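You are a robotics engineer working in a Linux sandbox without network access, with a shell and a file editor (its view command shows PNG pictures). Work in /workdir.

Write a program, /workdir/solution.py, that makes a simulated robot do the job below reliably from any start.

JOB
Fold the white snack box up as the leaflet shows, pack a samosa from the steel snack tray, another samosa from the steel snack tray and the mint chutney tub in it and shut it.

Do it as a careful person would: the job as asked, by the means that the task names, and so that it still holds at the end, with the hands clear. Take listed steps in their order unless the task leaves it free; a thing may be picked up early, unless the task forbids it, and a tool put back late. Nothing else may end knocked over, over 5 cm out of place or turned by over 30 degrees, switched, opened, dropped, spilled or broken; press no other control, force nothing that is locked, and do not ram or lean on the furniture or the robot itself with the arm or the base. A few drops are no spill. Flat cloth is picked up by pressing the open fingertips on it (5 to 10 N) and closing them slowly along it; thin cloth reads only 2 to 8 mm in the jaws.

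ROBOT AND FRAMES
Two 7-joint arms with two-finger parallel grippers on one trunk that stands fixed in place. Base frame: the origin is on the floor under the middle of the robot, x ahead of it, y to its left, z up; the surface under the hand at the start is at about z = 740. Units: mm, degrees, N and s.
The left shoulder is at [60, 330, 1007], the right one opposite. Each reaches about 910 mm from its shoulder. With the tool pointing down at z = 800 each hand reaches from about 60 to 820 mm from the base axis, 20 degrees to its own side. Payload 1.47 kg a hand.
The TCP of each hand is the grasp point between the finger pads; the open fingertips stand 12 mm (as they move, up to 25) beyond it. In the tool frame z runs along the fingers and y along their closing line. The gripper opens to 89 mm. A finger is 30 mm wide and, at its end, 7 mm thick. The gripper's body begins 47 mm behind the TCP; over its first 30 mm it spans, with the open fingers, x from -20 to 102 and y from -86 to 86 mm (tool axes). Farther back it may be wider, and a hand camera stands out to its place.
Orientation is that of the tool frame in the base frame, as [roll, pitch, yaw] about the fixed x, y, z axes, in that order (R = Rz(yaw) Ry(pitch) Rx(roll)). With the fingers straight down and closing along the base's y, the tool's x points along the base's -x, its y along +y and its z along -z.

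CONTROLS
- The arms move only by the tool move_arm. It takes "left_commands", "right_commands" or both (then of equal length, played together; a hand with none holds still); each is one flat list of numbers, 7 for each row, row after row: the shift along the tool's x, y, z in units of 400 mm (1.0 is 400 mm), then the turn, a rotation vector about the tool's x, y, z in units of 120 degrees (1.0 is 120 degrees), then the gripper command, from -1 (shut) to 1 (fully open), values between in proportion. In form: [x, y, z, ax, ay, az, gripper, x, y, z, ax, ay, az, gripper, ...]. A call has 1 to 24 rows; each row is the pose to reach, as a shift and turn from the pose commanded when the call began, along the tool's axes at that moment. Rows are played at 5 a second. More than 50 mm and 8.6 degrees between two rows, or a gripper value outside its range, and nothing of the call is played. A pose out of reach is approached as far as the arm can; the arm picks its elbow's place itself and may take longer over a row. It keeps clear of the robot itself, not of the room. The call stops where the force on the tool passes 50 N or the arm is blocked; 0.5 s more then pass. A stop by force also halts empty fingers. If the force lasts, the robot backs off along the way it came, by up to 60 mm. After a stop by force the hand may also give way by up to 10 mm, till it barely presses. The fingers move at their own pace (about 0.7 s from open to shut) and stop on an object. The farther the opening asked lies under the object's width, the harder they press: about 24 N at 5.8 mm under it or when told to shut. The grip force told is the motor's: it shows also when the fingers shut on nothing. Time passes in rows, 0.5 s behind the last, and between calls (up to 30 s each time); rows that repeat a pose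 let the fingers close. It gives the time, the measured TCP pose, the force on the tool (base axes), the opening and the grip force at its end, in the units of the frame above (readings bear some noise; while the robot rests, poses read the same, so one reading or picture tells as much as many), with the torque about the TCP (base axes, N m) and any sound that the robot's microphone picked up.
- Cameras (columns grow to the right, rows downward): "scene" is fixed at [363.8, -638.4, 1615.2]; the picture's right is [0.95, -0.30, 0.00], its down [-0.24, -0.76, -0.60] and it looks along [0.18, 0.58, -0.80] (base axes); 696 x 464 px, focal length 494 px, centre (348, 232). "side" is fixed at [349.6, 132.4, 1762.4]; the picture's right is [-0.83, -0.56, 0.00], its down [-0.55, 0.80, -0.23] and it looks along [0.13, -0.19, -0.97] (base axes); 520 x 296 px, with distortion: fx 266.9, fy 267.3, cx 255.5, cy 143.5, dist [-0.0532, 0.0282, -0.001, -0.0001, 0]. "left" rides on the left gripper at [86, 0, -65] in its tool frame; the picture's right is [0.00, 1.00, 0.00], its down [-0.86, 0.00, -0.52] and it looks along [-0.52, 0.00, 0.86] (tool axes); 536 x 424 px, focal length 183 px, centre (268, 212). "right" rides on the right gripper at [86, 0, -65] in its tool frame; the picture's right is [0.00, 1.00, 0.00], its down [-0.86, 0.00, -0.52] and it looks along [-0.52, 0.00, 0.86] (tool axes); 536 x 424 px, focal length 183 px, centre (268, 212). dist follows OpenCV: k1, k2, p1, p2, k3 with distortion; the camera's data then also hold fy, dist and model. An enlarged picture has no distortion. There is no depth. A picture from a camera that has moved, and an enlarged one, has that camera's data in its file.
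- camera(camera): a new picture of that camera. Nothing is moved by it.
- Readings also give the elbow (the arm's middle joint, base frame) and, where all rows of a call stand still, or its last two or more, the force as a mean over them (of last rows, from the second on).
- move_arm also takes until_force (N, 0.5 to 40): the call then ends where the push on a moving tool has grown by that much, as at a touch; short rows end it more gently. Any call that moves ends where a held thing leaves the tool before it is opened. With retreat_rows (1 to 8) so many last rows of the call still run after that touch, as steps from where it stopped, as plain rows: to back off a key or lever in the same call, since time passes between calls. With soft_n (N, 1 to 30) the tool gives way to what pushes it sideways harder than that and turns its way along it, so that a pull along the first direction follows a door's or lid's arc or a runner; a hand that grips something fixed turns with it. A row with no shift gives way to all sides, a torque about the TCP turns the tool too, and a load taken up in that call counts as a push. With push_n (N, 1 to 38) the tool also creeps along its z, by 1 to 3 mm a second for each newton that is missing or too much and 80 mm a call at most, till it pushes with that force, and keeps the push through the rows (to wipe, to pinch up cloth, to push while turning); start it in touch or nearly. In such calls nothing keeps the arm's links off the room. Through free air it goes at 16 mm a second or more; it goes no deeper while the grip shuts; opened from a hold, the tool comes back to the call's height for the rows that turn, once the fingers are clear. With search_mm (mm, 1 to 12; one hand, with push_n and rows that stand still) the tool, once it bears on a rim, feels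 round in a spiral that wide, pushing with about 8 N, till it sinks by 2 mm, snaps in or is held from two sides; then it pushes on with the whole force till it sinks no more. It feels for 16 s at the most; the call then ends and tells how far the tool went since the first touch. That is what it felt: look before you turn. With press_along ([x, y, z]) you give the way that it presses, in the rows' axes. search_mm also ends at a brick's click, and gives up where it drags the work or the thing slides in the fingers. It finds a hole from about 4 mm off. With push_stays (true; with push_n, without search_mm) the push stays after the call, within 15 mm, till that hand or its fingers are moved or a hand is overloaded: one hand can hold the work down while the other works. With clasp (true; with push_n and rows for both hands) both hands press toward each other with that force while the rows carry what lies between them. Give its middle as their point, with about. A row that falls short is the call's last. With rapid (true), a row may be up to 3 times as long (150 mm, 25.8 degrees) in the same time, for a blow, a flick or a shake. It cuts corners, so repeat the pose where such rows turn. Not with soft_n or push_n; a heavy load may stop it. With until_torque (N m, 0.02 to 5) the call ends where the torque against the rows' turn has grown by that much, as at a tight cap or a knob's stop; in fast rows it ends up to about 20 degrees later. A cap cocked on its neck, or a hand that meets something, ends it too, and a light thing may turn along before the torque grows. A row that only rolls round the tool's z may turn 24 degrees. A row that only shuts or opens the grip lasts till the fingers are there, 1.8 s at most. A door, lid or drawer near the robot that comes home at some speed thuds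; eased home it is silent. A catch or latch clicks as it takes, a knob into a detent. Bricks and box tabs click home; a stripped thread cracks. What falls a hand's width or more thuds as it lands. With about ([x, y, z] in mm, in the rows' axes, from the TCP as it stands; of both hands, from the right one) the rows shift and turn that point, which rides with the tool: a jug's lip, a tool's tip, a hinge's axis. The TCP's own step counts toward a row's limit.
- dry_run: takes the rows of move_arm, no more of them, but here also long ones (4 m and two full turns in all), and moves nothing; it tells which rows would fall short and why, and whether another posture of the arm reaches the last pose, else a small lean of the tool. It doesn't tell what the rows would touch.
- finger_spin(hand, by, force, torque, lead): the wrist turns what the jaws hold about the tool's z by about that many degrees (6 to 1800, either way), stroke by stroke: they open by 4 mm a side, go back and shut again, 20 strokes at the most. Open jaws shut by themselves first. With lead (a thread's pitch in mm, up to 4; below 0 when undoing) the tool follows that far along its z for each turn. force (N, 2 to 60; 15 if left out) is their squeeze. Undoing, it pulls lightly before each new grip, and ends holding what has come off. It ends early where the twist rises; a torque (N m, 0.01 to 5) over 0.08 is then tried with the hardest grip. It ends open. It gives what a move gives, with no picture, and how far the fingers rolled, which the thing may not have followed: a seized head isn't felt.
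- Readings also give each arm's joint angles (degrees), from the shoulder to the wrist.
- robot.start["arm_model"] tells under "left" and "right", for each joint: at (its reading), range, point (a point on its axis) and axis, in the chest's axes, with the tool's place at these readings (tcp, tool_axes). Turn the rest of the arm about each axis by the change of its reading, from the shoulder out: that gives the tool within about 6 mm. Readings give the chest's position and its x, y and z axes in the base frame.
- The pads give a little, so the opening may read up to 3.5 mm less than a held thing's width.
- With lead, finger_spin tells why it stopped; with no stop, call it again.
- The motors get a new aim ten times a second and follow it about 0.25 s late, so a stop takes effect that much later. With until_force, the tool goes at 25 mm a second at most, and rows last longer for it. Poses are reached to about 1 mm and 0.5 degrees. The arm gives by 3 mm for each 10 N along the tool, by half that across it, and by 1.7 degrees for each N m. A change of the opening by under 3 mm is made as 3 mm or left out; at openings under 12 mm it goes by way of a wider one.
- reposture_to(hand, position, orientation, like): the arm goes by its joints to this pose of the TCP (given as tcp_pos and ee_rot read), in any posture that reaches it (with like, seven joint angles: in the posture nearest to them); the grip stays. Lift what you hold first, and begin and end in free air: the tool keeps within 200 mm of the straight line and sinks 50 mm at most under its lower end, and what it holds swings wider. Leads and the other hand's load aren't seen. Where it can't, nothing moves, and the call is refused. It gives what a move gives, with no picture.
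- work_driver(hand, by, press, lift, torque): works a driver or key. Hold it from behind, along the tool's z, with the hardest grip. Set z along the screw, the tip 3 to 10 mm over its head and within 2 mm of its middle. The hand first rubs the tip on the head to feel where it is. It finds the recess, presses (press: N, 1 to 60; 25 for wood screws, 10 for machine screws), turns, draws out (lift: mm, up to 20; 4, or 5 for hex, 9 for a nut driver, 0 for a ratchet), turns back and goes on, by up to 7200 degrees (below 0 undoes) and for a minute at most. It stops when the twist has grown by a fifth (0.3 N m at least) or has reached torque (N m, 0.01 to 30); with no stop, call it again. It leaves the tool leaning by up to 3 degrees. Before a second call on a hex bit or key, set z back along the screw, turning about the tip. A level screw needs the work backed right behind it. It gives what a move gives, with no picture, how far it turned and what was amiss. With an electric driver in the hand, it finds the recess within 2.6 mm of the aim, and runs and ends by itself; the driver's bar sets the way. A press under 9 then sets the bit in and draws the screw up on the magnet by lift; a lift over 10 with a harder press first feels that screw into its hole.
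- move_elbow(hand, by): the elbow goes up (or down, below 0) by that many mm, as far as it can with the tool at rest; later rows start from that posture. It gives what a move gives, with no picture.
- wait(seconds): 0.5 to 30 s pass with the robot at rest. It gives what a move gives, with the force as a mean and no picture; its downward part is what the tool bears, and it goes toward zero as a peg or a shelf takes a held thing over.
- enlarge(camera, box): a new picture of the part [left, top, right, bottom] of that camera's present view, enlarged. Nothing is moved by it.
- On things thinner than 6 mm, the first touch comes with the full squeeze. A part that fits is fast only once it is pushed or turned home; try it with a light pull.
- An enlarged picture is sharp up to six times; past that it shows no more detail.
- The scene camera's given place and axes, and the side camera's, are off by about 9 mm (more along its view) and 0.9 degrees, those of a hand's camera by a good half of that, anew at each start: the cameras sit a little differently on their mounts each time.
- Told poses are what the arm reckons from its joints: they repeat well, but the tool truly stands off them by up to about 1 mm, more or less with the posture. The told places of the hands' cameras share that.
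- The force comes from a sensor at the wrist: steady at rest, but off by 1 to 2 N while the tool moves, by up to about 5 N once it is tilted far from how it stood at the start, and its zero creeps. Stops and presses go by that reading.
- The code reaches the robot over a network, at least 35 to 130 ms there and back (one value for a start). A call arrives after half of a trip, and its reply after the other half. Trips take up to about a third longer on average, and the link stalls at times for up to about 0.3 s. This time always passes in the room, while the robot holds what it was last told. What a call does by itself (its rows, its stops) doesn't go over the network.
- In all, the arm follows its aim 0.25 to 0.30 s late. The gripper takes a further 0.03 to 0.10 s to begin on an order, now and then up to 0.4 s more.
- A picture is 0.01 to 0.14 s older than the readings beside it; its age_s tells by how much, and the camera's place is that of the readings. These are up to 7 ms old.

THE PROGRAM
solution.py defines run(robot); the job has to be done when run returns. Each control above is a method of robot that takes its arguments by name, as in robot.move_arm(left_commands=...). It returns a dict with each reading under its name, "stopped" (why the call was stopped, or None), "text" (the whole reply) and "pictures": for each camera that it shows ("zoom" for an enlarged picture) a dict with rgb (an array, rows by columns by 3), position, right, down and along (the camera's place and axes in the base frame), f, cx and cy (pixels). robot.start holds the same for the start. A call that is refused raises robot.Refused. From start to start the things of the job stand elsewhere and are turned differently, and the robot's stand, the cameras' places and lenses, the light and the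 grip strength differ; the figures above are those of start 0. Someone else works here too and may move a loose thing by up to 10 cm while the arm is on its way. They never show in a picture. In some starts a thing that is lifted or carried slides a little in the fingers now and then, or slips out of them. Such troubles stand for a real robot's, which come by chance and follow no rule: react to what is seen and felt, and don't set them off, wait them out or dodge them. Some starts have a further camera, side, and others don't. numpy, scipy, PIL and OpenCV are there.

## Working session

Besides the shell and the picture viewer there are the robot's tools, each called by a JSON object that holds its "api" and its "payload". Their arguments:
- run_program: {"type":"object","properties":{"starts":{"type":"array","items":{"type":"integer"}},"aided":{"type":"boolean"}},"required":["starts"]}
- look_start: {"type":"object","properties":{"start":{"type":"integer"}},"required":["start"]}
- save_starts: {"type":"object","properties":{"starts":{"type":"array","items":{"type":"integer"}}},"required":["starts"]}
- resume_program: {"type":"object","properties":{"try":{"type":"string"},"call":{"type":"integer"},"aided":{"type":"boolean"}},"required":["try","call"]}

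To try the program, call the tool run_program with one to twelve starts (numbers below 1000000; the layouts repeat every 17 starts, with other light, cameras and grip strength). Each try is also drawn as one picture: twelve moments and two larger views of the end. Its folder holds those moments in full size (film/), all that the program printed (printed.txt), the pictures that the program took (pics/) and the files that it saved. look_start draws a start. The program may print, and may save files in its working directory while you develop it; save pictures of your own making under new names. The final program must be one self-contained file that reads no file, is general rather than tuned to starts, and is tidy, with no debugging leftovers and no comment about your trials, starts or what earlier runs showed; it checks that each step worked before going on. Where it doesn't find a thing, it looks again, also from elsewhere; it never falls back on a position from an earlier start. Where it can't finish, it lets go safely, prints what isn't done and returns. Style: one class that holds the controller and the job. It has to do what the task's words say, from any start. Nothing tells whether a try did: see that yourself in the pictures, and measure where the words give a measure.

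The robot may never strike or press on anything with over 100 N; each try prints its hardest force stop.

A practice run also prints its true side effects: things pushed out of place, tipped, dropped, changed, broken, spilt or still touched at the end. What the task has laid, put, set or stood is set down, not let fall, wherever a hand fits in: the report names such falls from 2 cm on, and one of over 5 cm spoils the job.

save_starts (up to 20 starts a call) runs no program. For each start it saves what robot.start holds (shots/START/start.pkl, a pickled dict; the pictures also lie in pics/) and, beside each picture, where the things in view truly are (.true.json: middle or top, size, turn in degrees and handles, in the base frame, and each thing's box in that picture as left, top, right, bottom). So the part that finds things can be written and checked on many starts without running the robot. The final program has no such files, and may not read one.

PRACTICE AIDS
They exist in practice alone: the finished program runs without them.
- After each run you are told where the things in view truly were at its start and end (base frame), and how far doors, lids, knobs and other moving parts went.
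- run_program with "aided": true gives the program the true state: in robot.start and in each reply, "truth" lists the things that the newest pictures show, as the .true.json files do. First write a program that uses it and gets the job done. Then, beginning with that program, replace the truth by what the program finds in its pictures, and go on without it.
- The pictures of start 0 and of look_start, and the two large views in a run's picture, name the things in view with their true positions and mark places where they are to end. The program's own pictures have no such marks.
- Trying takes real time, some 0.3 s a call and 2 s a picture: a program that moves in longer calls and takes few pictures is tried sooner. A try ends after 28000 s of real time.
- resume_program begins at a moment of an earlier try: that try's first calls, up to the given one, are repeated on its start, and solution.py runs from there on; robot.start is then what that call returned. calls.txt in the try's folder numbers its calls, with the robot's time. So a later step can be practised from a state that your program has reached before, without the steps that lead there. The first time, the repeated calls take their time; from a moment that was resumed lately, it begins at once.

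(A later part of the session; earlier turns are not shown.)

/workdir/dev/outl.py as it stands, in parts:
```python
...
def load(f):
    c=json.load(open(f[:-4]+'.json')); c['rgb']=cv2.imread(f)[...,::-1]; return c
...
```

View /workdir/v/top0.png

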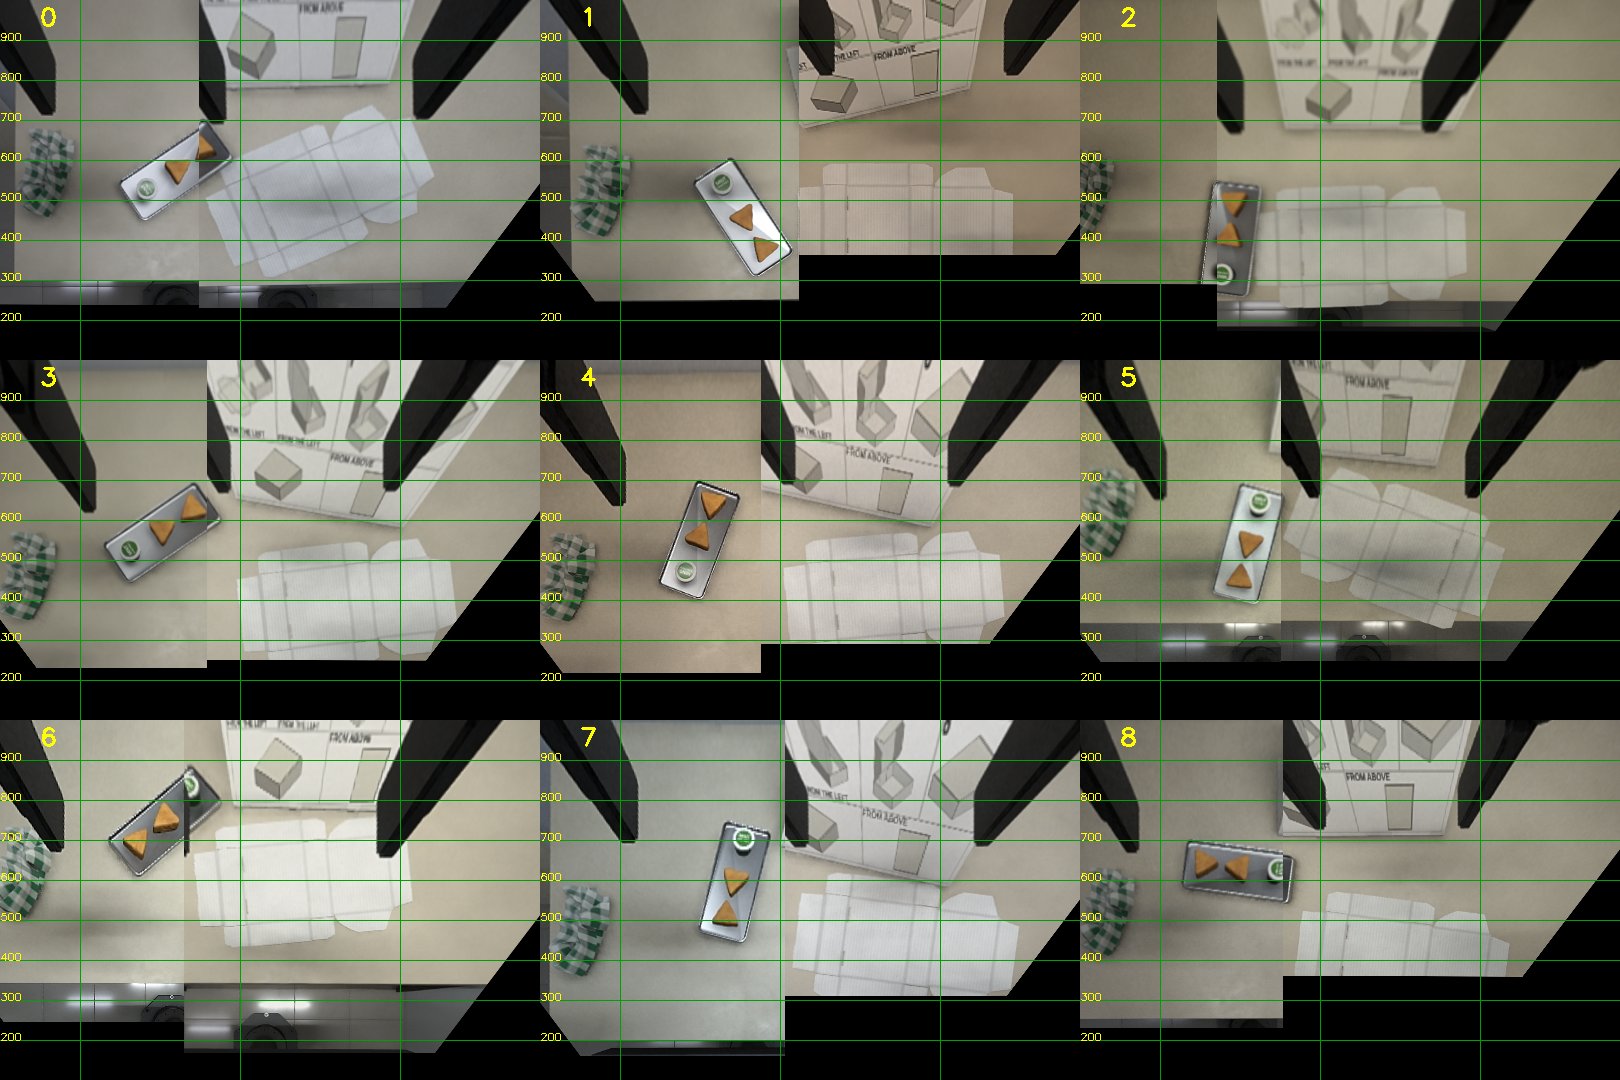

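```bash
cd /workdir; ls v shots/0 shots/0/pics; cat dev/topv.py dev/ortho.py; python3 -c "
import json,glob
for s in range(17):
    T={}
    for f in glob.glob(f'shots/{s}/**/*.true.json',recursive=True):
        for t in json.load(open(f))['things']:
            if 'snack box ' in t['name'] and 'leaflet' not in t['name']: continue
            T[(t['name'],tuple(t.get('centre',t.get('top',[0,0,0]))))]=t
    print(s,[(k[0][-7:],[int(v) for v in k[1]],int(t['yaw'])) for k,t in sorted(T.items())])
print([t for k,t in T.items()])
"
```

```text
shots/0:
pics
start.pkl

shots/0/pics:
000_left.json
000_left.png
000_left.true.json
000_right.json
000_right.png
000_right.true.json
000_scene.json
000_scene.png
000_scene.true.json
000_side.json
000_side.png
000_side.true.json

v:
a.png
b.png
scenes0.png
scenes1.png
scenes2.png
top0.png
top1.png
import pickle,numpy as np,cv2,json,glob
def proj(c,P):
    d=P-np.array(c['position']); z=d@np.array(c['along']); u=d@np.array(c['right'])/z; v=d@np.array(c['down'])/z
    if 'dist' in c:
        k1,k2,p1,p2,k3=c['dist']; r=u*u+v*v; f=1+k1*r+k2*r*r+k3*r**3
        u,v=u*f+2*p1*u*v+p2*(r+2*u*u),v*f+p1*(r+2*v*v)+2*p2*u*v
    return np.where(z>1,u*c['f']+c['cx'],-1e3),np.where(z>1,v*c.get('fy',c['f'])+c['cy'],-1e3)
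def top(c,x0=100,x1=1000,y0=-750,y1=600,res=2.5,z=741):
    X,Y=np.meshgrid(np.arange(x1,x0,-res),np.arange(y1,y0,-res),indexing='ij')
    u,v=proj(c,np.dstack([X,Y,X*0+z]))
    return cv2.remap(np.ascontiguousarray(c['rgb'][...,::-1]),u.astype('f'),v.astype('f'),cv2.INTER_LINEAR)
if __name__=='__main__':
    ims=[]
    for s in range(17):
        d=pickle.load(open(f'shots/{s}/start.pkl','rb'))
        r=top(d['pictures']['right']); l=top(d['pictures']['left'])
        ym=(d['left_tcp_pos'][1]+d['right_tcp_pos'][1])/2+60
        k=int((600-ym)/2.5); r[:,:k]=l[:,:k]
        for x in range(200,1000,100): cv2.line(r,(0,int((1000-x)/2.5)),(540,int((1000-x)/2.5)),(0,160,0),1); cv2.putText(r,str(x),(0,int((1000-x)/2.5)),0,0.35,(0,255,255))
        for y in (-400,0,400): cv2.line(r,(int((600-y)/2.5),0),(int((600-y)/2.5),360),(0,160,0),1)
        cv2.putText(r,str(s),(40,25),0,0.8,(0,255,255),2); ims.append(r)
    ims.append(ims[0]*0)
    for k in range(2): cv2.imwrite(f'v/top{k}.png',np.vstack([np.hstack(ims[9*k+3*i:9*k+3*i+3]) for i in range(3)]))
import sys,json,cv2,numpy as np
def rect(f,o,ex,ey,nx,ny,s=1.2):
    c=json.load(open(f[:-4]+'.json')); im=cv2.imread(f)
    X,Y=np.meshgrid(np.arange(-nx,nx,1/s),np.arange(ny[1],ny[0],-1/s))
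    P=np.array(o)+X[...,None]*np.array(ex)+Y[...,None]*np.array(ey)-np.array(c['position'])
    z=P@np.array(c['along']); u=c['cx']+c['f']*(P@np.array(c['right']))/z; v=c['cy']+c.get('fy',c['f'])*(P@np.array(c['down']))/z
    out=cv2.remap(im,u.astype('f4'),v.astype('f4'),cv2.INTER_CUBIC)
    for x in range(-nx//50*50,nx,50): cv2.line(out,(int((x+nx)*s),0),(int((x+nx)*s),9999),(0,200,0) if x else (0,0,255),1)
    for y in range(ny[0]//50*50,ny[1],50): cv2.line(out,(0,int((ny[1]-y)*s)),(9999,int((ny[1]-y)*s)),(0,200,0) if y else (0,0,255),1)
    return out
if __name__=='__main__':
    import glob
    L=sorted(glob.glob('runs/032*/pics/*left.png'))[-3:]
    a=[rect(f,(430,-200,900),(-1,0,0),(0,0,1),175,(-50,350)) for f in L]
    Z=sorted(glob.glob('runs/032*/pics/*zoom*.png'))
    b=[rect(f,(430,-200,1150),(-1,0,0),(0,-1,0),175,(-200,200)) for f in Z]; b.append(b[0]*0)
    cv2.imwrite('v/a.png',np.vstack([np.hstack(a),np.hstack(b)]))
0 [('ney tub', [520, 233, 757], 34), ('samosa', [565, 157, 756], 92), ('samosa', [617, 91, 756], 42), ('ck tray', [571, 159, 747], 34), ('ack box', [499, -129, 741], -158)]
1 [('ney tub', [524, 141, 756], -57), ('samosa', [380, 48, 754], -49), ('samosa', [447, 98, 754], 1), ('leaflet', [817, -241, 873], -77), ('ck tray', [449, 92, 746], -57), ('ack box', [440, -241, 741], 180)]Traceback (most recent call last):
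  File "<string>", line 9, in <module>
    print(s,[(k[0][-7:],[int(v) for v in k[1]],int(t['yaw'])) for k,t in sorted(T.items())])
                                                   ~^^^^^^^
KeyError: 'yaw'
```

```bash
cd /workdir; python3 -c "
import json,glob
for s in range(17):
    T={}
    for f in glob.glob(f'shots/{s}/**/*.true.json',recursive=True):
        for t in json.load(open(f))['things']:
            if 'snack box ' in t['name'] and 'leaflet' not in t['name']: continue
            T[(t['name'],tuple(t.get('centre',t.get('top',[0,0,0]))))]=t
    print(s,[(k[0][-4:],[int(v) for v in k[1][:2]],t.get('yaw')) for k,t in sorted(T.items())])
    if s==1: print([t for k,t in T.items()])
"
```

```text
0 [(' tub', [520, 233], 34.0), ('mosa', [565, 157], 92.0), ('mosa', [617, 91], 42.0), ('tray', [571, 159], 34.0), (' box', [499, -129], -158.0)]
1 [(' tub', [524, 141], -57.0), ('mosa', [380, 48], -49.0), ('mosa', [447, 98], 1.0), ('flet', [817, -241], -77.0), ('tray', [449, 92], -57.0), (' box', [440, -241], 180.0)]
[{'name': 'white snack box', 'centre': [440.0, -241.0, 741.0], 'size': [192.0, 159.0, 2.0], 'yaw': 180.0, 'tilt': 0, 'foot_top_z': [740.0, 742.0], 'box': [0, 93, 140, 201]}, {'name': 'samosa', 'centre': [380.0, 48.0, 754.0], 'size': [63.0, 57.0, 21.0], 'yaw': -49.0, 'tilt': 0, 'foot_top_z': [744.0, 765.0], 'box': [204, 89, 242, 134]}, {'name': 'samosa', 'centre': [447.0, 98.0, 754.0], 'size': [63.0, 56.0, 21.0], 'yaw': 1.0, 'tilt': 0, 'foot_top_z': [744.0, 765.0], 'box': [244, 142, 276, 178]}, {'name': 'mint chutney tub', 'centre': [524.0, 141.0, 756.0], 'size': [51.0, 51.0, 24.0], 'yaw': -57.0, 'tilt': 0, 'foot_top_z': [744.0, 767.0], 'box': [270, 187, 296, 213]}, {'name': 'steel snack tray', 'centre': [449.0, 92.0, 746.0], 'size': [120.0, 280.0, 12.0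], 'yaw': -57.0, 'tilt': 0, 'foot_top_z': [740.0, 752.0], 'box': [180, 60, 318, 226]}, {'name': 'snack box leaflet', 'centre': [817.0, -241.0, 873.0], 'size': [420.0, 193.0, 265.0], 'yaw': -77.0, 'tilt': 0, 'foot_top_z': [740.0, 1005.0], 'box': [0, 251, 227, 424]}]
2 [(' tub', [313, 236], 83.0), ('loth', [506, 581], None), ('mosa', [400, 219], 141.0), ('mosa', [483, 213], 91.0), ('tray', [402, 225], 83.0), (' box', [384, -26], -178.0)]
3 [(' tub', [520, 274], 34.0), ('mosa', [564, 197], 92.0), ('mosa', [615, 131], 42.0), ('flet', [709, -205], -101.0), ('tray', [570, 199], 34.0), (' box', [382, -186], -174.0)]
4 [(' tub', [472, 237], 69.0), ('mosa', [552, 200], 127.0), ('mosa', [632, 175], 77.0), ('flet', [717, -186], -102.0), ('tray', [556, 205], 69.0), (' box', [408, -214], -175.0)]
5 [(' tub', [627, 165], -104.0), ('mosa', [461, 208], -96.0), ('mosa', [543, 192], -46.0), ('tray', [540, 187], -104.0), (' box', [509, -240], -20.0)]
6 [(' tub', [803, 123], -139.0), ('loth', [606, 531], None), ('mosa', [689, 252], -131.0), ('mosa', [748, 193], -81.0), ('tray', [743, 190], -139.0), (' box', [595, -82], -174.0)]
7 [(' tub', [674, 90], -104.0), ('mosa', [507, 131], -96.0), ('mosa', [590, 116], -46.0), ('flet', [728, -227], -103.0), (' box', [461, -237], 173.0)]
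8 [(' tub', [605, 114], 172.0), ('mosa', [623, 200], -130.0), ('mosa', [629, 284], -180.0), ('flet', [807, -105], -90.0), ('tray', [617, 203], 172.0), (' box', [407, -139], 172.0)]
9 [(' tub', [642, 178], -86.0), ('mosa', [470, 167], -78.0), ('mosa', [553, 178], -28.0), ('tray', [552, 172], -86.0), (' box', [550, -69], 152.0)]
10 [(' tub', [616, 183], -134.0), ('loth', [506, 581], None), ('mosa', [493, 303], -126.0), ('mosa', [556, 248], -76.0), ('tray', [551, 245], -134.0), (' box', [452, -56], 152.0)]
11 [(' tub', [484, 59], -89.0), ('mosa', [312, 59], -81.0), ('mosa', [396, 64], -31.0), ('tray', [394, 59], -89.0), (' box', [422, -239], -151.0)]
12 [(' tub', [588, 158], -179.0), ('mosa', [585, 330], -171.0), ('mosa', [592, 247], -121.0), (' box', [492, -145], 151.0)]
13 [(' tub', [548, 129], -137.0), ('mosa', [432, 256], -129.0), ('mosa', [492, 198], -79.0), ('flet', [782, -132], -100.0), ('tray', [487, 195], -137.0), (' box', [415, -154], 164.0)]
14 [(' tub', [699, 213], -108.0), ('mosa', [535, 267], -100.0), ('mosa', [617, 245], -50.0), (' box', [480, -107], 143.0)]
15 [(' tub', [647, 264], 44.0), ('mosa', [703, 196], 102.0), ('mosa', [765, 139], 52.0), (' box', [555, -158], 159.0)]
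16 [(' tub', [532, 111], 108.0), ('mosa', [618, 134], 166.0), ('mosa', [696, 164], 116.0), ('tray', [618, 140], 108.0), (' box', [473, -171], 171.0)]
```

View /workdir/v/top1.png

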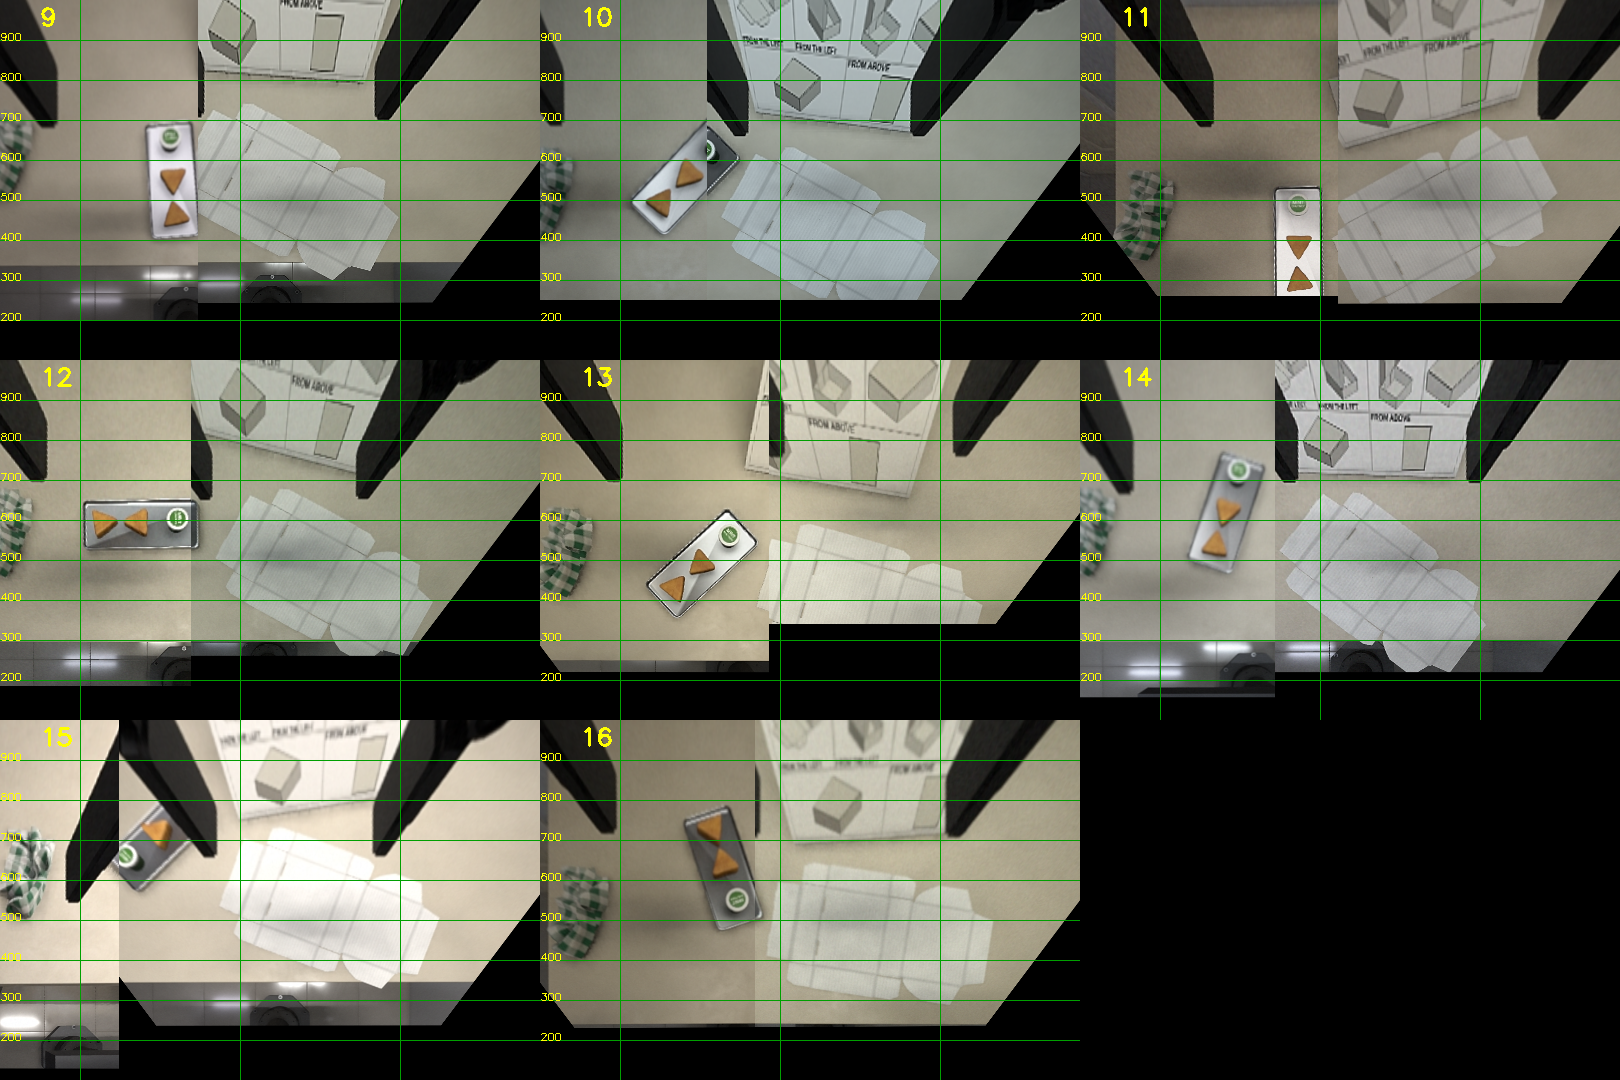

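```bash
cd /workdir; cat dev/e12.py; echo ------; cat dev/e18.py; echo -----; sed -n '/def front/,$p' runs/047_start8/solution.py; echo ----; cut -c1-200 runs/046_start8/printed.txt | head -70; cat runs/046_start8/calls.txt | awk '{printf "%s:%s ",$1,$2}'
```

```text
def run(robot):
    b=Job(robot); F,K=b.F,b.K
    b.travel({K:b.park(K)})
    b.hold(F,0,-55,0,-90); b.look(F,'scene'); b.locate()
    for sg in (1,-1):
        b.side(K,sg,5,50); b.look(K); b.locate()
    for sg in (-1,1):
        b.ear(K,sg,1); b.look(K,'scene')
    b.rise(K,130); b.rise(F,130); b.travel({F:b.park(F)}); b.look('scene'); b.locate()
    b.hold(K,0,55,0,90)
    for sg in (-1,1):
        b.ear(F,sg,-1); b.look(F,'scene')
    b.locate()
    b.lift(F,0,-193.5,90,56,top=60); b.look(F,'scene'); b.locate(); b.show('lifted')
    b.roll(F); b.look(F,K,'scene')
------
def run(robot):
    b=Job(robot); F,K=b.F,b.K; h=F
    b.w[F]=0
    b.play({K:[(None,)]*4},push_n=24,push_stays=True); b.look('scene'); b.show('go')
    def at(x,z,w,nod): return b.tool((x,-77.3+w/2,z),90,180,w,0,-nod)
    st=lambda t: print(t,b.felt(h),b.tipat(h,90),b.last[h+'_grip_force'],b.last[h+'_grip_width'],b.ang())
    b.zero(h)
    b.play({h:[at(0,24,12,0)]*3}); st('open')
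    b.play({h:[at(0,30,12,42)]}); st('nod'); b.zero(h)
    down=[float(v) for v in b.R[h].T@-UP]
    b.play({h:[at(0,12,12,42)]},step=2,until_force=4); st('touch')
    for f in (8,16,24,30):
        b.play({h:[(None,)]*6},push_n=f,push_stays=True,press_along=down); st(f)
    b.look(K,'scene')
    b.play({h:[(None,None,0)]*5},push_n=30,push_stays=True,press_along=down); st('pinch')
    b.play({h:[(None,None,0)]*5},push_n=36,push_stays=True,press_along=down); st('pinch')
    b.play({h:[(b.p[h]+A(0,0,10),None,30)]*3}); b.rise(h,110); b.show('free'); b.look(F,K,'scene')
-----
    def front(b,h):
        i=b.lift(h,0,-193.5,90,56,top=60,cam=-1); b.show('lifted')
        at=lambda y,z: b.blade((0,y+i,z),90,cam=-1)
        b.play({h:[at(-198,8)]},step=8)
        b.play({h:[at(*(b.hook(0,k,53)-A(.5,14))) for k in range(25,76,10)]},step=3); print('75',b.felt(h),b.ang())
        prev=A(0,75)
        for q in ((5,90),(40,92),(78,92)):
            b.play({h:[at(*b.hook(*(prev+(q-prev)*f),39)) for f in (.25,.5,.75,1)]},step=5); prev=A(*q); print(q,b.felt(h),b.ang())
        b.dwell(3)
        b.play({h:[at(-75,80),at(-110,85),at(-150,75)]},step=10); b.show('free')
    def roll(b,h,r=32):
        def at(y,z,w,lean=-15): return b.tool((0,y,z),90,180,w,lean)
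        def pose(a,k):
            t=a+k; y,z=b.hook(a,k,r)-A(6,1.5)*np.interp(t,[185,200],[1,0])
            lean=np.interp(t,[210,260],[-20,0])
            yo=-79.6-56.2*cs(a)-np.interp(t,[160,195],[18,1.5])
            return at(y,z,40 if t<120 else max(0,(y-yo)/cs(lean)),lean)
        b.travel({h:at(-160,74,40,-20)},height=100); b.zero(h)
        prev=A(44,51); b.play({h:[pose(*prev)]},step=6); print('touch',b.felt(h),b.ang())
        for q in ((60,75),(75,92),(85,100),(90,110),(90,125),(90,140),(90,155),(90,170)):
            b.play({h:[pose(*(prev+(q-prev)*f)) for f in (.25,.5,.75,1)]},step=4); prev=A(*q); print(q,b.felt(h),b.last[h+'_grip_force'],b.ang())
            if np.linalg.norm(b.felt(h))>25: return
        b.play({h:[at(-77,24,0,0)]*3},step=3); print('pinch',b.felt(h),b.last[h+'_grip_force'],b.last[h+'_grip_width'],b.ang())
        b.play({h:[at(-62,24,30,0)]*2+[at(-62,80,30,0)]},step=10); b.show('free')
def run(robot):
    b=Job(robot); F,K=b.F,b.K
    b.play({K:[(None,)]*4},push_n=24,push_stays=True); b.look(F,'scene'); b.locate()
    b.front(F); b.look(F,'scene'); b.locate()
    b.roll(F); b.look(F,K,'scene')
----
hold t17 | l [ 22.2 -54.3   2.2] F[ 0.9 -0.8 23.2] w48 | r [  0.2 210.  110.3] F[-0.1 -0.  -0.1] w40 ||  @408,-139,741 y172 t0
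lift [ 5.4 -0.6  1.9] i0.2 z0.5 [ 5.9 -1.4 -0.7] || NS:13 @409,-140,741 y172 t0
30 [7.  0.7 1. ] || NS:28 @409,-140,741 y173 t0
50 [3.9 0.5 2.5] || NS:56 @411,-140,741 y173 t0
side top [ 5.  -0.5  4.1] || NBE:-71 NFE:-71 NS:161 @413,-140,741 y173 t0
side free || NBE:-38 NFE:-38 NS:93 @413,-140,741 y173 t0
lift [-4.7  0.1  0.1] i0.2 z1.5 [-7.   1.5 -0.4] || FS:15 NBE:-38 NFE:-38 NS:93 @412,-139,741 y173 t0
30 [-0.2  0.7 -0.1] || FS:2 NBE:-38 NFE:-38 NS:93 @412,-139,741 y173 t0
50 [-8.8  2.2  6.9] || FS:52 NBE:-38 NFE:-38 NS:93 @411,-139,741 y173 t0
side top [-5.9  1.4  5.3] || FBE:-51 FFE:-51 FS:156 NBE:-38 NFE:-38 NS:93 @407,-141,741 y171 t0
side free || FBE:-22 FFE:-22 FS:90 NBE:-38 NFE:-38 NS:93 @407,-141,741 y171 t0
ear 45 [-0.6  0.9  0.5] || FBE:53 FFE:-22 FS:91 NBE:-38 NFE:-38 NS:93 @407,-141,741 y171 t0
ear top [-0.2 -0.   0.3] || FBE:153 FFE:-22 FS:92 NBE:-38 NFE:-38 NS:93 @407,-141,741 y171 t0
ear free || FBE:88 FFE:-22 FS:90 NBE:-38 NFE:-38 NS:93 @407,-141,741 y171 t0
ear 45 [ 0.6 -0.   0.2] || FBE:88 FFE:-22 FS:90 NBE:51 NFE:-38 NS:92 @407,-141,741 y171 t0
ear top [-0.2  0.2  0. ] || FBE:88 FFE:-22 FS:90 NBE:153 NFE:-38 NS:90 @407,-141,741 y171 t0
ear free || FBE:88 FFE:-22 FS:90 NBE:89 NFE:-38 NS:90 @407,-141,741 y171 t0
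hold t135 | l [  -0.2 -229.3  110.1] F[ 0.3 -0.2 -0.2] w42 | r [22.6 54.7  1.8] F[ 1.7  0.3 23.5] w48 || FBE:88 FFE:-22 FS:90 NBE:89 NFE:-38 NS:90 @406,-139,741 y171 t0
ear 45 [-1.2 -0.5 -0.3] || FBE:88 FFE:52 FS:91 NBE:89 NFE:-38 NS:90 @406,-139,741 y171 t0
ear top [-0.4  0.1  0.1] || FBE:88 FFE:153 FS:91 NBE:88 NFE:-38 NS:90 @406,-139,741 y171 t0
ear free || FBE:88 FFE:88 FS:90 NBE:88 NFE:-38 NS:90 @406,-139,741 y171 t0
ear 45 [ 1.2 -0.4 -0.3] || FBE:88 FFE:88 FS:90 NBE:88 NFE:52 NS:90 @406,-139,741 y171 t0
ear top [ 0.6 -0.1 -0.1] || FBE:88 FFE:88 FS:90 NBE:88 NFE:152 NS:89 @407,-139,741 y171 t0
ear free || FBE:88 FFE:88 FS:90 NBE:88 NFE:89 NS:91 @407,-139,741 y171 t0
lift [ 1.5 -5.8  2.4] i-0.4 z0.8 [ 0.5 -7.9  0.9] || inn:6 FBE:88 FFE:88 FS:90 NBE:88 NFE:89 NS:91 top:6 @407,-140,741 y171 t0
60 [ 2.4 -5.8  7.9] || inn:53 FBE:88 FFE:88 FS:90 NBE:88 NFE:89 NS:91 top:10 @407,-141,741 y171 t0
lifted t193 | l [   8.7 -209.5   12.5] F[0.  0.6 0.5] w16 | r [22.9 55.7  1.7] F[ 0.8  2.8 23.9] w48 || inn:22 FBE:88 FFE:88 FS:90 NBE:88 NFE:89 NS:91 @407,-140,741 y171 t0
touch [ 0.3 -0.8  0.3] || inn:20 FBE:88 FFE:88 FS:90 NBE:88 NFE:89 NS:91 @407,-140,741 y171 t0
(5, 45) [ 0.6 -1.2  1. ] 0.0 || inn:39 FBE:88 FFE:88 FS:90 NBE:88 NFE:89 NS:91 top:6 @407,-140,741 y171 t0
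(12, 64) [-1.5 -0.   1. ] 0.0 || inn:52 FBE:88 FFE:88 FS:90 NBE:88 NFE:89 NS:91 top:8 @407,-140,741 y171 t0
(18, 88) [-0.3  1.2 -0.7] 0.6 || front:4 inn:48 FBE:88 FFE:88 FS:90 NBE:88 NFE:89 NS:91 top:8 @407,-140,741 y171 t0
(45, 90) [-0.4  0.1 -0.6] 0.6 || front:14 inn:69 FBE:88 FFE:88 FS:90 NBE:88 NFE:89 NS:91 top:13 @407,-140,741 y171 t0
(70, 92) [-0.4 -0.2 -1.1] 0.6 || front:17 inn:100 FBE:88 FFE:88 FS:90 NBE:88 NFE:89 NS:91 top:11 @407,-140,741 y171 t0
(85, 100) [-0.4  1.8 -1.1] 0.1 || front:4 inn:61 FBE:88 FFE:88 FS:90 NBE:88 NFE:89 NS:91 @407,-140,741 y171 t0
(90, 110) [-0.2  1.9 -1.2] 0.1 || front:4 inn:61 FBE:88 FFE:88 FS:90 NBE:88 NFE:89 NS:91 @407,-140,741 y171 t0
(90, 125) [-0.4  1.9 -1. ] 0.0 || front:4 inn:61 FBE:88 FFE:88 FS:90 NBE:88 NFE:89 NS:91 @407,-140,741 y171 t0
(90, 140) [-0.3  2.4 -0.7] 0.0 || front:4 inn:61 FBE:88 FFE:88 FS:90 NBE:88 NFE:89 NS:91 @407,-140,741 y171 t0
(90, 155) [-0.7  2.7 -0.6] 0.0 || front:4 inn:61 FBE:88 FFE:88 FS:90 NBE:88 NFE:89 NS:91 @407,-140,741 y171 t0
(90, 170) [-0.2  3.1  0.2] 0.1 || front:4 inn:61 FBE:88 FFE:88 FS:90 NBE:88 NFE:89 NS:91 @407,-140,741 y171 t0
pinch [-0.4  3.   0.1] 22.5 0.0 || front:4 inn:61 FBE:88 FFE:88 FS:90 NBE:88 NFE:89 NS:91 @407,-140,741 y171 t0
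free t226 | l [  0.9 -58.1  80.8] F[0.2 0.1 0. ] w30 | r [23.  55.5  1.6] F[ 0.8  2.1 23.5] w48 || front:4 inn:61 FBE:88 FFE:88 FS:90 NBE:88 NFE:89 NS:91 @407,-140,741 y171 t0
1:5.3 2:6.7 3:13.3 4:14.5 5:16.8 6:16.8 7:16.9 8:20.4 9:22.1 10:24.2 11:28.0 12:30.4 13:32.0 14:33.2 15:37.9 16:41.7 17:47.3 18:49.6 19:49.7 20:50.8 21:55.3 22:56.5 23:58.4 24:60.4 25:64.2 26:66.7 27:68.3 28:69.5 29:74.1 30:78.0 31:83.5 32:85.7 33:85.8 34:87.0 35:93.0 36:94.2 37:96.4 38:98.8 39:101.8 40:106.4 41:108.6 42:108.7 43:108.8 44:111.0 45:113.2 46:115.7 47:118.7 48:123.3 49:125.5 50:125.5 51:125.6 52:126.8 53:127.9 54:128.7 55:130.5 56:130.6 57:132.7 58:134.9 59:136.9 60:139.1 61:141.5 62:144.6 63:149.1 64:151.3 65:151.4 66:151.5 67:153.7 68:156.0 69:158.4 70:162.2 71:166.8 72:169.8 73:169.9 74:170.0 75:171.0 76:175.4 77:176.7 78:178.3 79:180.3 80:184.2 81:187.6 82:190.8 83:193.4 84:193.5 85:193.6 86:197.4 87:199.4 88:201.6 89:204.4 90:206.2 91:208.8 92:211.0 93:213.8 94:215.2 95:216.7 96:218.6 97:220.6 98:222.0 99:223.4 100:226.1 101:226.2 102:226.2 103:226.3 
```

```bash
cd /workdir; for r in 047 048 053; do echo == $r; cut -c1-190 runs/${r}_start8/printed.txt | head -50; done; sed -n '/^def run/,$p' runs/048_start8/solution.py; cat dev/outl.py
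```

```text
== 047
lift [-0.4 -6.   1.3] i-0.5 z0.7 [-0.  -8.3  0.7] || inn:6 FBE:88 FFE:88 FS:90 NBE:88 NFE:89 NS:91 top:6 @407,-140,741 y171 t0
60 [ 2.8 -6.6  8.6] || inn:53 FBE:88 FFE:88 FS:90 NBE:88 NFE:89 NS:91 top:10 @407,-140,741 y171 t0
lifted t190 | l [   7.7 -208.2   12.7] F[0.1 0.4 0.5] w16 | r [22.9 56.7  1.6] F[ 1.   3.3 24.6] w48 || inn:23 FBE:88 FFE:88 FS:90 NBE:88 NFE:89 NS:91 @407,-140,741 y171 t0
75 [-0.5 -2.4  0.6] || front:1 inn:63 FBE:88 FFE:88 FS:90 NBE:88 NFE:89 NS:91 top:12 @407,-140,741 y171 t0
(5, 90) [-0.9 -2.6 -0.1] || front:7 inn:78 FBE:88 FFE:88 FS:90 NBE:88 NFE:89 NS:91 top:12 @407,-140,741 y171 t0
(40, 92) [-0.9 -2.1  0.2] || front:42 inn:81 FBE:88 FFE:88 FS:90 NBE:88 NFE:89 NS:91 top:11 @407,-140,741 y171 t0
(78, 92) [-0.5 -1.6  0.6] || front:79 inn:82 FBE:88 FFE:89 FS:90 NBE:88 NFE:89 NS:91 top:10 @407,-140,741 y171 t0
free t211 | l [   8.4 -162.2   74.7] F[ 0.1  0.  -0.1] w16 | r [22.8 56.5  1.6] F[ 0.9  3.  24.8] w48 || front:42 inn:46 FBE:88 FFE:88 FS:90 NBE:88 NFE:89 NS:91 top:2 @407,-140,741 y171 t0
touch [ 0.4 -0.4  0. ] || front:47 inn:49 FBE:88 FFE:88 FS:90 NBE:88 NFE:89 NS:91 top:2 @407,-140,741 y171 t0
(60, 75) [-0.2 -0.6  0.5] 0.0 || front:65 inn:62 FBE:88 FFE:89 FS:90 NBE:88 NFE:89 NS:91 top:4 @407,-140,741 y171 t0
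(75, 92) [-0.2 -0.6  2.1] 0.4 || front:78 inn:79 FBE:88 FFE:89 FS:90 NBE:88 NFE:89 NS:91 top:8 @407,-140,741 y171 t0
(85, 100) [ 0.6 -0.2  2.3] 0.2 || front:90 inn:90 FBE:88 FFE:90 FS:90 NBE:88 NFE:90 NS:91 top:10 @407,-140,741 y171 t0
(90, 110) [ 0.3 -0.7  2. ] 0.6 || front:90 inn:99 FBE:88 FFE:90 FS:90 NBE:88 NFE:90 NS:91 top:10 @407,-140,741 y171 t0
(90, 125) [0.1 0.1 1.7] 0.1 || front:90 inn:114 FBE:88 FFE:90 FS:90 NBE:88 NFE:90 NS:91 top:10 @407,-140,741 y171 t0
(90, 140) [-0.1 -0.1  3. ] 1.0 || front:88 inn:128 FBE:88 FFE:90 FS:90 NBE:88 NFE:90 NS:91 top:9 @407,-140,741 y171 t0
(90, 155) [0.3 0.5 3.5] 0.9 || front:90 inn:143 FBE:88 FFE:90 FS:90 NBE:88 NFE:90 NS:91 top:9 @407,-140,741 y171 t0
(90, 170) [1.1 2.8 5.3] 5.9 || front:90 inn:138 FBE:88 FFE:90 FS:90 NBE:88 NFE:90 NS:91 top:23 @407,-140,741 y171 t0
pinch [ 1.  -0.5  7.5] 28.2 5.9 || front:90 inn:127 FBE:88 FFE:90 FS:90 NBE:88 NFE:90 NS:91 top:52 @407,-140,741 y171 t0
free t239 | l [  0.  -91.6  80.4] F[0.1 0.  0.3] w30 | r [22.8 55.2  1.5] F[ 0.8  2.4 24.1] w48 || front:51 inn:78 FBE:88 FFE:88 FS:90 NBE:88 NFE:89 NS:91 top:25 @407,-140,741 y171 t0
== 048
lift [-0.4 -6.   1.3] i-0.7 z0.7 [-0.  -8.3  0.6] || inn:7 FBE:88 FFE:88 FS:90 NBE:88 NFE:89 NS:91 top:7 @407,-140,741 y171 t0
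55 [ 1.8 -7.3  7.4] || inn:45 FBE:88 FFE:88 FS:90 NBE:88 NFE:89 NS:91 top:11 @407,-140,741 y171 t0
lifted t189 | l [   8.  -207.8   12.5] F[0.4 0.4 0.2] w16 | r [22.9 56.6  1.7] F[ 1.   3.4 25.1] w48 || inn:18 FBE:88 FFE:88 FS:90 NBE:88 NFE:89 NS:91 @407,-140,741 y171 t0
60 [-1.5 -3.6  0.8] || inn:48 FBE:88 FFE:88 FS:90 NBE:88 NFE:89 NS:91 top:12 @407,-140,741 y171 t0
(30, 12, 48, 39, 0, 0) [-1.  -2.3 -0.4] || front:30 inn:51 FBE:88 FFE:88 FS:90 NBE:88 NFE:89 NS:91 top:11 @407,-140,741 y171 t0
(55, 6, 35, 14, 0, 0) [-0.8 -2.6  0.4] || front:30 inn:79 FBE:88 FFE:88 FS:90 NBE:88 NFE:89 NS:91 top:13 @407,-140,741 y171 t0
(90, 4, 32, 12, 0, 8) [ 0.  -1.5  0.9] || front:60 inn:84 FBE:88 FFE:89 FS:90 NBE:88 NFE:89 NS:91 top:11 @407,-140,741 y171 t0
(90, 14, 50, 12, 2, 12) [ 0.2 -1.1  1.1] || front:63 inn:94 FBE:88 FFE:89 FS:90 NBE:88 NFE:89 NS:91 top:10 @407,-140,741 y171 t0
(90, 35, 48, 12, 2, 12) [-0.8 -1.   1.2] || front:64 inn:98 FBE:88 FFE:89 FS:90 NBE:88 NFE:89 NS:91 top:10 @407,-140,741 y171 t0
(90, 55, 48, 12, 2, 12) [ 0.4 -1.7  4. ] || front:64 inn:104 FBE:88 FFE:89 FS:90 NBE:88 NFE:89 NS:91 top:10 @407,-140,741 y171 t0
[ 0.2 -1.5  3.8] || front:64 inn:104 FBE:88 FFE:90 FS:90 NBE:88 NFE:89 NS:91 top:10 @407,-140,741 y171 t0
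free t214 | l [   7.9 -161.9   75. ] F[ 0.4 -0.   0. ] w16 | r [22.9 56.5  1.8] F[ 0.9  3.1 24.5] w48 || front:34 inn:60 FBE:88 FFE:88 FS:90 NBE:88 NFE:89 NS:91 top:2 @407,-140,741 y171 t0
touch [-0.2 -0.2  0.4] || front:41 inn:70 FBE:88 FFE:88 FS:90 NBE:88 NFE:89 NS:91 top:2 @407,-140,741 y171 t0
(65, 40, 38) [ 0.2 -0.7  0.8] 0.1 || front:56 inn:85 FBE:88 FFE:88 FS:90 NBE:88 NFE:89 NS:91 top:5 @407,-140,741 y171 t0
(80, 48, 44) [-0.2 -0.8  1.2] 0.1 || front:67 inn:98 FBE:88 FFE:89 FS:90 NBE:88 NFE:89 NS:91 top:7 @407,-140,741 y171 t0
(88, 54, 48) [-0.2 -1.2  2.2] 0.5 || front:82 inn:101 FBE:88 FFE:89 FS:90 NBE:88 NFE:89 NS:91 top:8 @407,-140,741 y171 t0
(90, 62, 50) [-1.2 -0.7  2.2] 1.0 || front:88 inn:104 FBE:88 FFE:90 FS:90 NBE:88 NFE:90 NS:91 top:8 @407,-140,741 y171 t0
(90, 75, 50) [-0.5  0.1  1.9] 0.2 || front:89 inn:116 FBE:88 FFE:90 FS:90 NBE:88 NFE:90 NS:91 top:9 @407,-140,741 y171 t0
(90, 88, 52) [-0.5 -0.5  3.1] 1.7 || front:89 inn:131 FBE:88 FFE:90 FS:90 NBE:88 NFE:90 NS:91 top:9 @407,-140,741 y171 t0
(90, 90, 65) [-0.2  2.1  2.4] 0.7 || front:90 inn:141 FBE:88 FFE:90 FS:90 NBE:88 NFE:90 NS:91 top:8 @407,-140,741 y171 t0
(90, 90, 80) [-0.4  4.9  1.8] 6.2 || front:90 inn:138 FBE:88 FFE:90 FS:90 NBE:88 NFE:90 NS:91 top:25 @407,-140,741 y171 t0
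pinch [1.5 1.6 5.2] 16.9 5.9 || front:90 inn:127 FBE:88 FFE:90 FS:90 NBE:88 NFE:90 NS:91 top:53 @407,-140,741 y171 t0
free t239 | l [  0.3 -92.3  79.9] F[ 0.1 -0.1  0.1] w30 | r [23.  55.1  1.8] F[ 0.8  2.2 24. ] w48 || front:51 inn:78 FBE:88 FFE:88 FS:90 NBE:88 NFE:89 NS:91 top:26 @407,-140,741 y171 t0
== 053
go t237 | l [  0.3 -80.2  24.9] F[2.5 0.4 4.7] w6 | r [22.8 54.9  1.8] F[ 0.9  2.3 24. ] w48 || front:90 inn:126 FBE:88 FFE:90 FS:90 NBE:88 NS:91 top:54 @407,-140,741 y171 t0
open [-1.7  1.  -4.8] [ -0.2 -70.3  22.6] 1.2 12.5 || front:90 inn:128 FBE:88 FFE:90 FS:90 NBE:88 NS:91 top:45 @407,-140,741 y171 t0
nod [-2.4 -1.6 -2.5] [ -0.7 -69.8  29.4] 1.1 12.5 || front:90 inn:129 FBE:88 FFE:90 FS:90 NBE:88 NS:91 top:43 @407,-140,741 y171 t0
touch [-1.  -0.5  0.2] [ -0.2 -70.6  19.4] 1.0 12.5 || front:90 inn:128 FBE:88 FFE:90 FS:90 NBE:88 NS:91 top:47 @407,-140,741 y171 t0
8 [ 0.4 -1.7  5.5] [ -0.2 -70.5  19. ] 0.1 12.5 || front:90 inn:128 FBE:88 FFE:90 FS:90 NBE:88 NS:91 top:47 @407,-140,741 y171 t0
16 [ 2.1 -1.5 12.8] [  0.2 -69.8  17.9] 0.4 12.5 || front:90 inn:118 FBE:88 FFE:90 FS:90 NBE:88 NS:91 top:56 @407,-140,741 y171 t0
24 [ 4.6 -2.5 21.8] [  0.  -68.9  15.9] 0.1 12.5 || front:90 inn:101 FBE:88 FFE:90 FS:90 NBE:88 NS:91 top:74 @407,-140,741 y171 t0
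30 [ 6.1 -4.  26.9] [  0.  -68.7  15.6] 0.0 12.5 || front:90 inn:101 FBE:88 FFE:90 FS:90 NBE:88 NS:91 top:74 @407,-140,741 y171 t0
pinch [ 7.5 -4.6 34.4] [  0.1 -74.1  15.2] 27.7 6.2 || front:90 inn:101 FBE:88 FFE:90 FS:90 NBE:88 NS:91 top:79 @407,-140,741 y171 t0
HEARD heard: click, click
pinch [ 9.2 -4.6 40.7] [ -0.5 -74.2  14.7] 27.9 6.2 || front:90 inn:92 FBE:88 FFE:90 FS:90 NBE:88 NS:91 top:89 @407,-140,741 y171 t0
free t255 | l [  1.8 -61.   76.5] F[-0.4 -2.7  1.6] w30 | r [22.8 54.9  1.8] F[ 0.8  2.2 24. ] w48 || front:90 inn:91 FBE:88 FFE:90 FS:90 NBE:88 NS:91 top:88 @407,-140,741 y171 t0
def run(robot):
    b=Job(robot); F,K=b.F,b.K
    b.play({K:[(None,)]*4},push_n=24,push_stays=True); b.look(F,'scene'); b.locate()
    b.front(F); b.look(F,'scene'); b.locate()
    b.roll(F); b.look(F,K,'scene')
import sys; sys.path.insert(0,'dev')
from topv import *
def load(f):
    c=json.load(open(f[:-4]+'.json')); c['rgb']=cv2.imread(f)[...,::-1]; return c
def boxview(c,cx,cy,yaw,x0,x1,y0,y1,res):
    X,Y=np.meshgrid(np.arange(x1,x0,-res),np.arange(y0,y1,res),indexing='ij')
    a=np.radians(yaw); P=np.dstack([cx+X*np.cos(a)-Y*np.sin(a),cy+X*np.sin(a)+Y*np.cos(a),X*0+741.5])
    u,v=proj(c,P)
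    im=cv2.remap(np.ascontiguousarray(c['rgb'][...,::-1]),u.astype('f'),v.astype('f'),cv2.INTER_CUBIC)
    g=cv2.normalize(im,None,-200,300,cv2.NORM_MINMAX)
    for x in range(int(np.ceil(x0/10)*10),x1,10):
        r=min(len(g)-1,int(round((x1-x)/res))); g[r,::4]=(0,0,255) if x%50==0 else (255,120,0); cv2.putText(g,str(x),(0,r),0,0.35,(0,0,255))
    for y in range(int(np.ceil(y0/10)*10),y1,10):
        r=min(g.shape[1]-1,int(round((y-y0)/res))); g[::4,r]=(0,0,255) if y%50==0 else (255,120,0); cv2.putText(g,str(y),(r,10),0,0.33,(0,0,255))
    return g
if __name__=='__main__':
    d='runs/003_start16/pics/'
    a=boxview(load(d+'003_zoom.png'),473,-171,171.3,0,170,-215,-40,0.25)
    b=boxview(load(d+'010_zoom.png'),473,-171,171.3,0,170,60,350,0.25)
    cv2.imwrite('v/a.png',np.hstack([a,b]))
```

```bash
cd /workdir; grep -ln "drag" dev/*.py runs/*/solution.py | head; for r in runs/00[2-9]* runs/01[0-2]*; do echo "== $r $(wc -l < $r/printed.txt)"; done; cat dev/e2.py | head -40; cat dev/e3.py | head -40
```

```text
dev/e4.py
dev/e6.py
runs/008_start6/solution.py
runs/009_start6/solution.py
runs/010_start6/solution.py
runs/011_start6/solution.py
runs/014_start6/solution.py
== runs/002_start2 8
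== runs/003_start16 38
== runs/004_start16 50
== runs/005_start16 43
== runs/006_start16 39
== runs/007_start2 60
== runs/008_start6 115
== runs/009_start6 76
== runs/010_start6 25
== runs/011_start6 41
== runs/012_start16 11
def run(robot):
    b=Bot(robot); b.boxframe()
    h='left'
    def touch(R,w,z0):
        b.go(h,A(400,300,z0+30),R,g=min(1,w/44.5-1)); b.go(h,A(400,300,z0))
        b.note(robot.wait(seconds=0.5)); f0=b.force(h)
        r=b.go(h,A(400,300,z0-16),until_force=3,step=1.0)
        b.note(robot.wait(seconds=0.5))
        p=b.pos(h);Rm=b.rot(h)
        d=Rm.T@A(0,0,-1)
        print('w',b.last[h+'_grip_width'],'dir',np.round(d,4).tolist(),'h %.2f'%(p[2]-740),'F',b.force(h)-f0,r['stopped'][:20] if r['stopped'] else None)
        b.go(h,A(400,300,z0+30))
    for w in (0,89):
        for ax,angs in (('x',(0,3,6,12,20,30,45)),('y',(5,15,30,45,-15,-30))):
            for a in angs:
                R=DOWN@(rx(a) if ax=='x' else ry(a))
                d=R.T@A(0,0,-1)
                sup=abs(d[0])*15+abs(d[1])*(w/2+7)+d[2]*tipz(w)
                print(ax,a,'pred %.2f'%sup,end=' ')
                touch(R,w,740+sup+8)
    for w in (20,40,60,75):
        print('pred %.2f'%tipz(w),end=' '); touch(DOWN,w,740+tipz(w)+8)
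    print(b.last['text'])
def run(robot):
    b=Bot(robot); b.boxframe()
    yaw=np.degrees(np.arctan2(b.B[1,0],b.B[0,0]))%360-180
    b.play({'left':spin(b,'left',0,yaw+180,b.W(-50,-150,200))})
    b.play({'right':spin(b,'right',0,yaw-270,b.W(110,60,200))})
    b.go('left',b.W(-50,-50,60),g=-1); b.go('left',b.W(-50,-50,30))
    b.play({'left':[(None,None,None)]*6},push_n=15,push_stays=True); b.show('hold')
    b.boxframe()
    # right: pad against the edge
    R0=b.R['right']; w=60
    R=rax(b.B[:,1],4)@R0
    sy=np.sign(R[:,1]@b.B[:,0])
    off=A(0,sy*w/2,tipz(w))
    def tip(x,y,z,R=R): return (b.W(x,y,z)-R@off,R,w/44.5-1)
    def where(): return b.B.T@(b.pos('right')+b.rot('right')@off-b.c)
    b.play({'right':[tip(158,40,40),tip(158,40,8)]}); b.show()
    b.play({'right':[tip(158,40,-4)]},until_force=3,step=1); b.show('table')
    t=where(); print('tip',t)
    b.play({'right':[tip(145,40,t[2])]},until_force=2,step=1); b.show('edge')
    t=where(); print('tip',t)
    pa=[float(x) for x in b.R['right'].T@(-b.B[:,0])]
    p0=b.p['right']
    b.play({'right':[(p0,)]*8},push_n=5,press_along=pa); b.show('press'); print(where()); print(b.last['text'])
    p0=b.p['right']
    b.play({'right':[(p0,)]*5+[(p0+A(0,0,k*1.0),) for k in range(1,13)]},push_n=5,press_along=pa); b.show('lift'); print(where()); b.angles('',None)
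    p0=b.p['right']
    b.play({'right':[(p0+A(0,0,k*1.0)-b.B[:,0]*k*0.35,) for k in range(1,13)]},push_n=5,press_along=pa); b.show('lift'); print(where())
    b.angles('cam')
    t=where()
    b.play({'right':[tip(165,40,t[2])]}); b.angles('released')
    b.note(robot.wait(seconds=5)); b.angles('5s')
```

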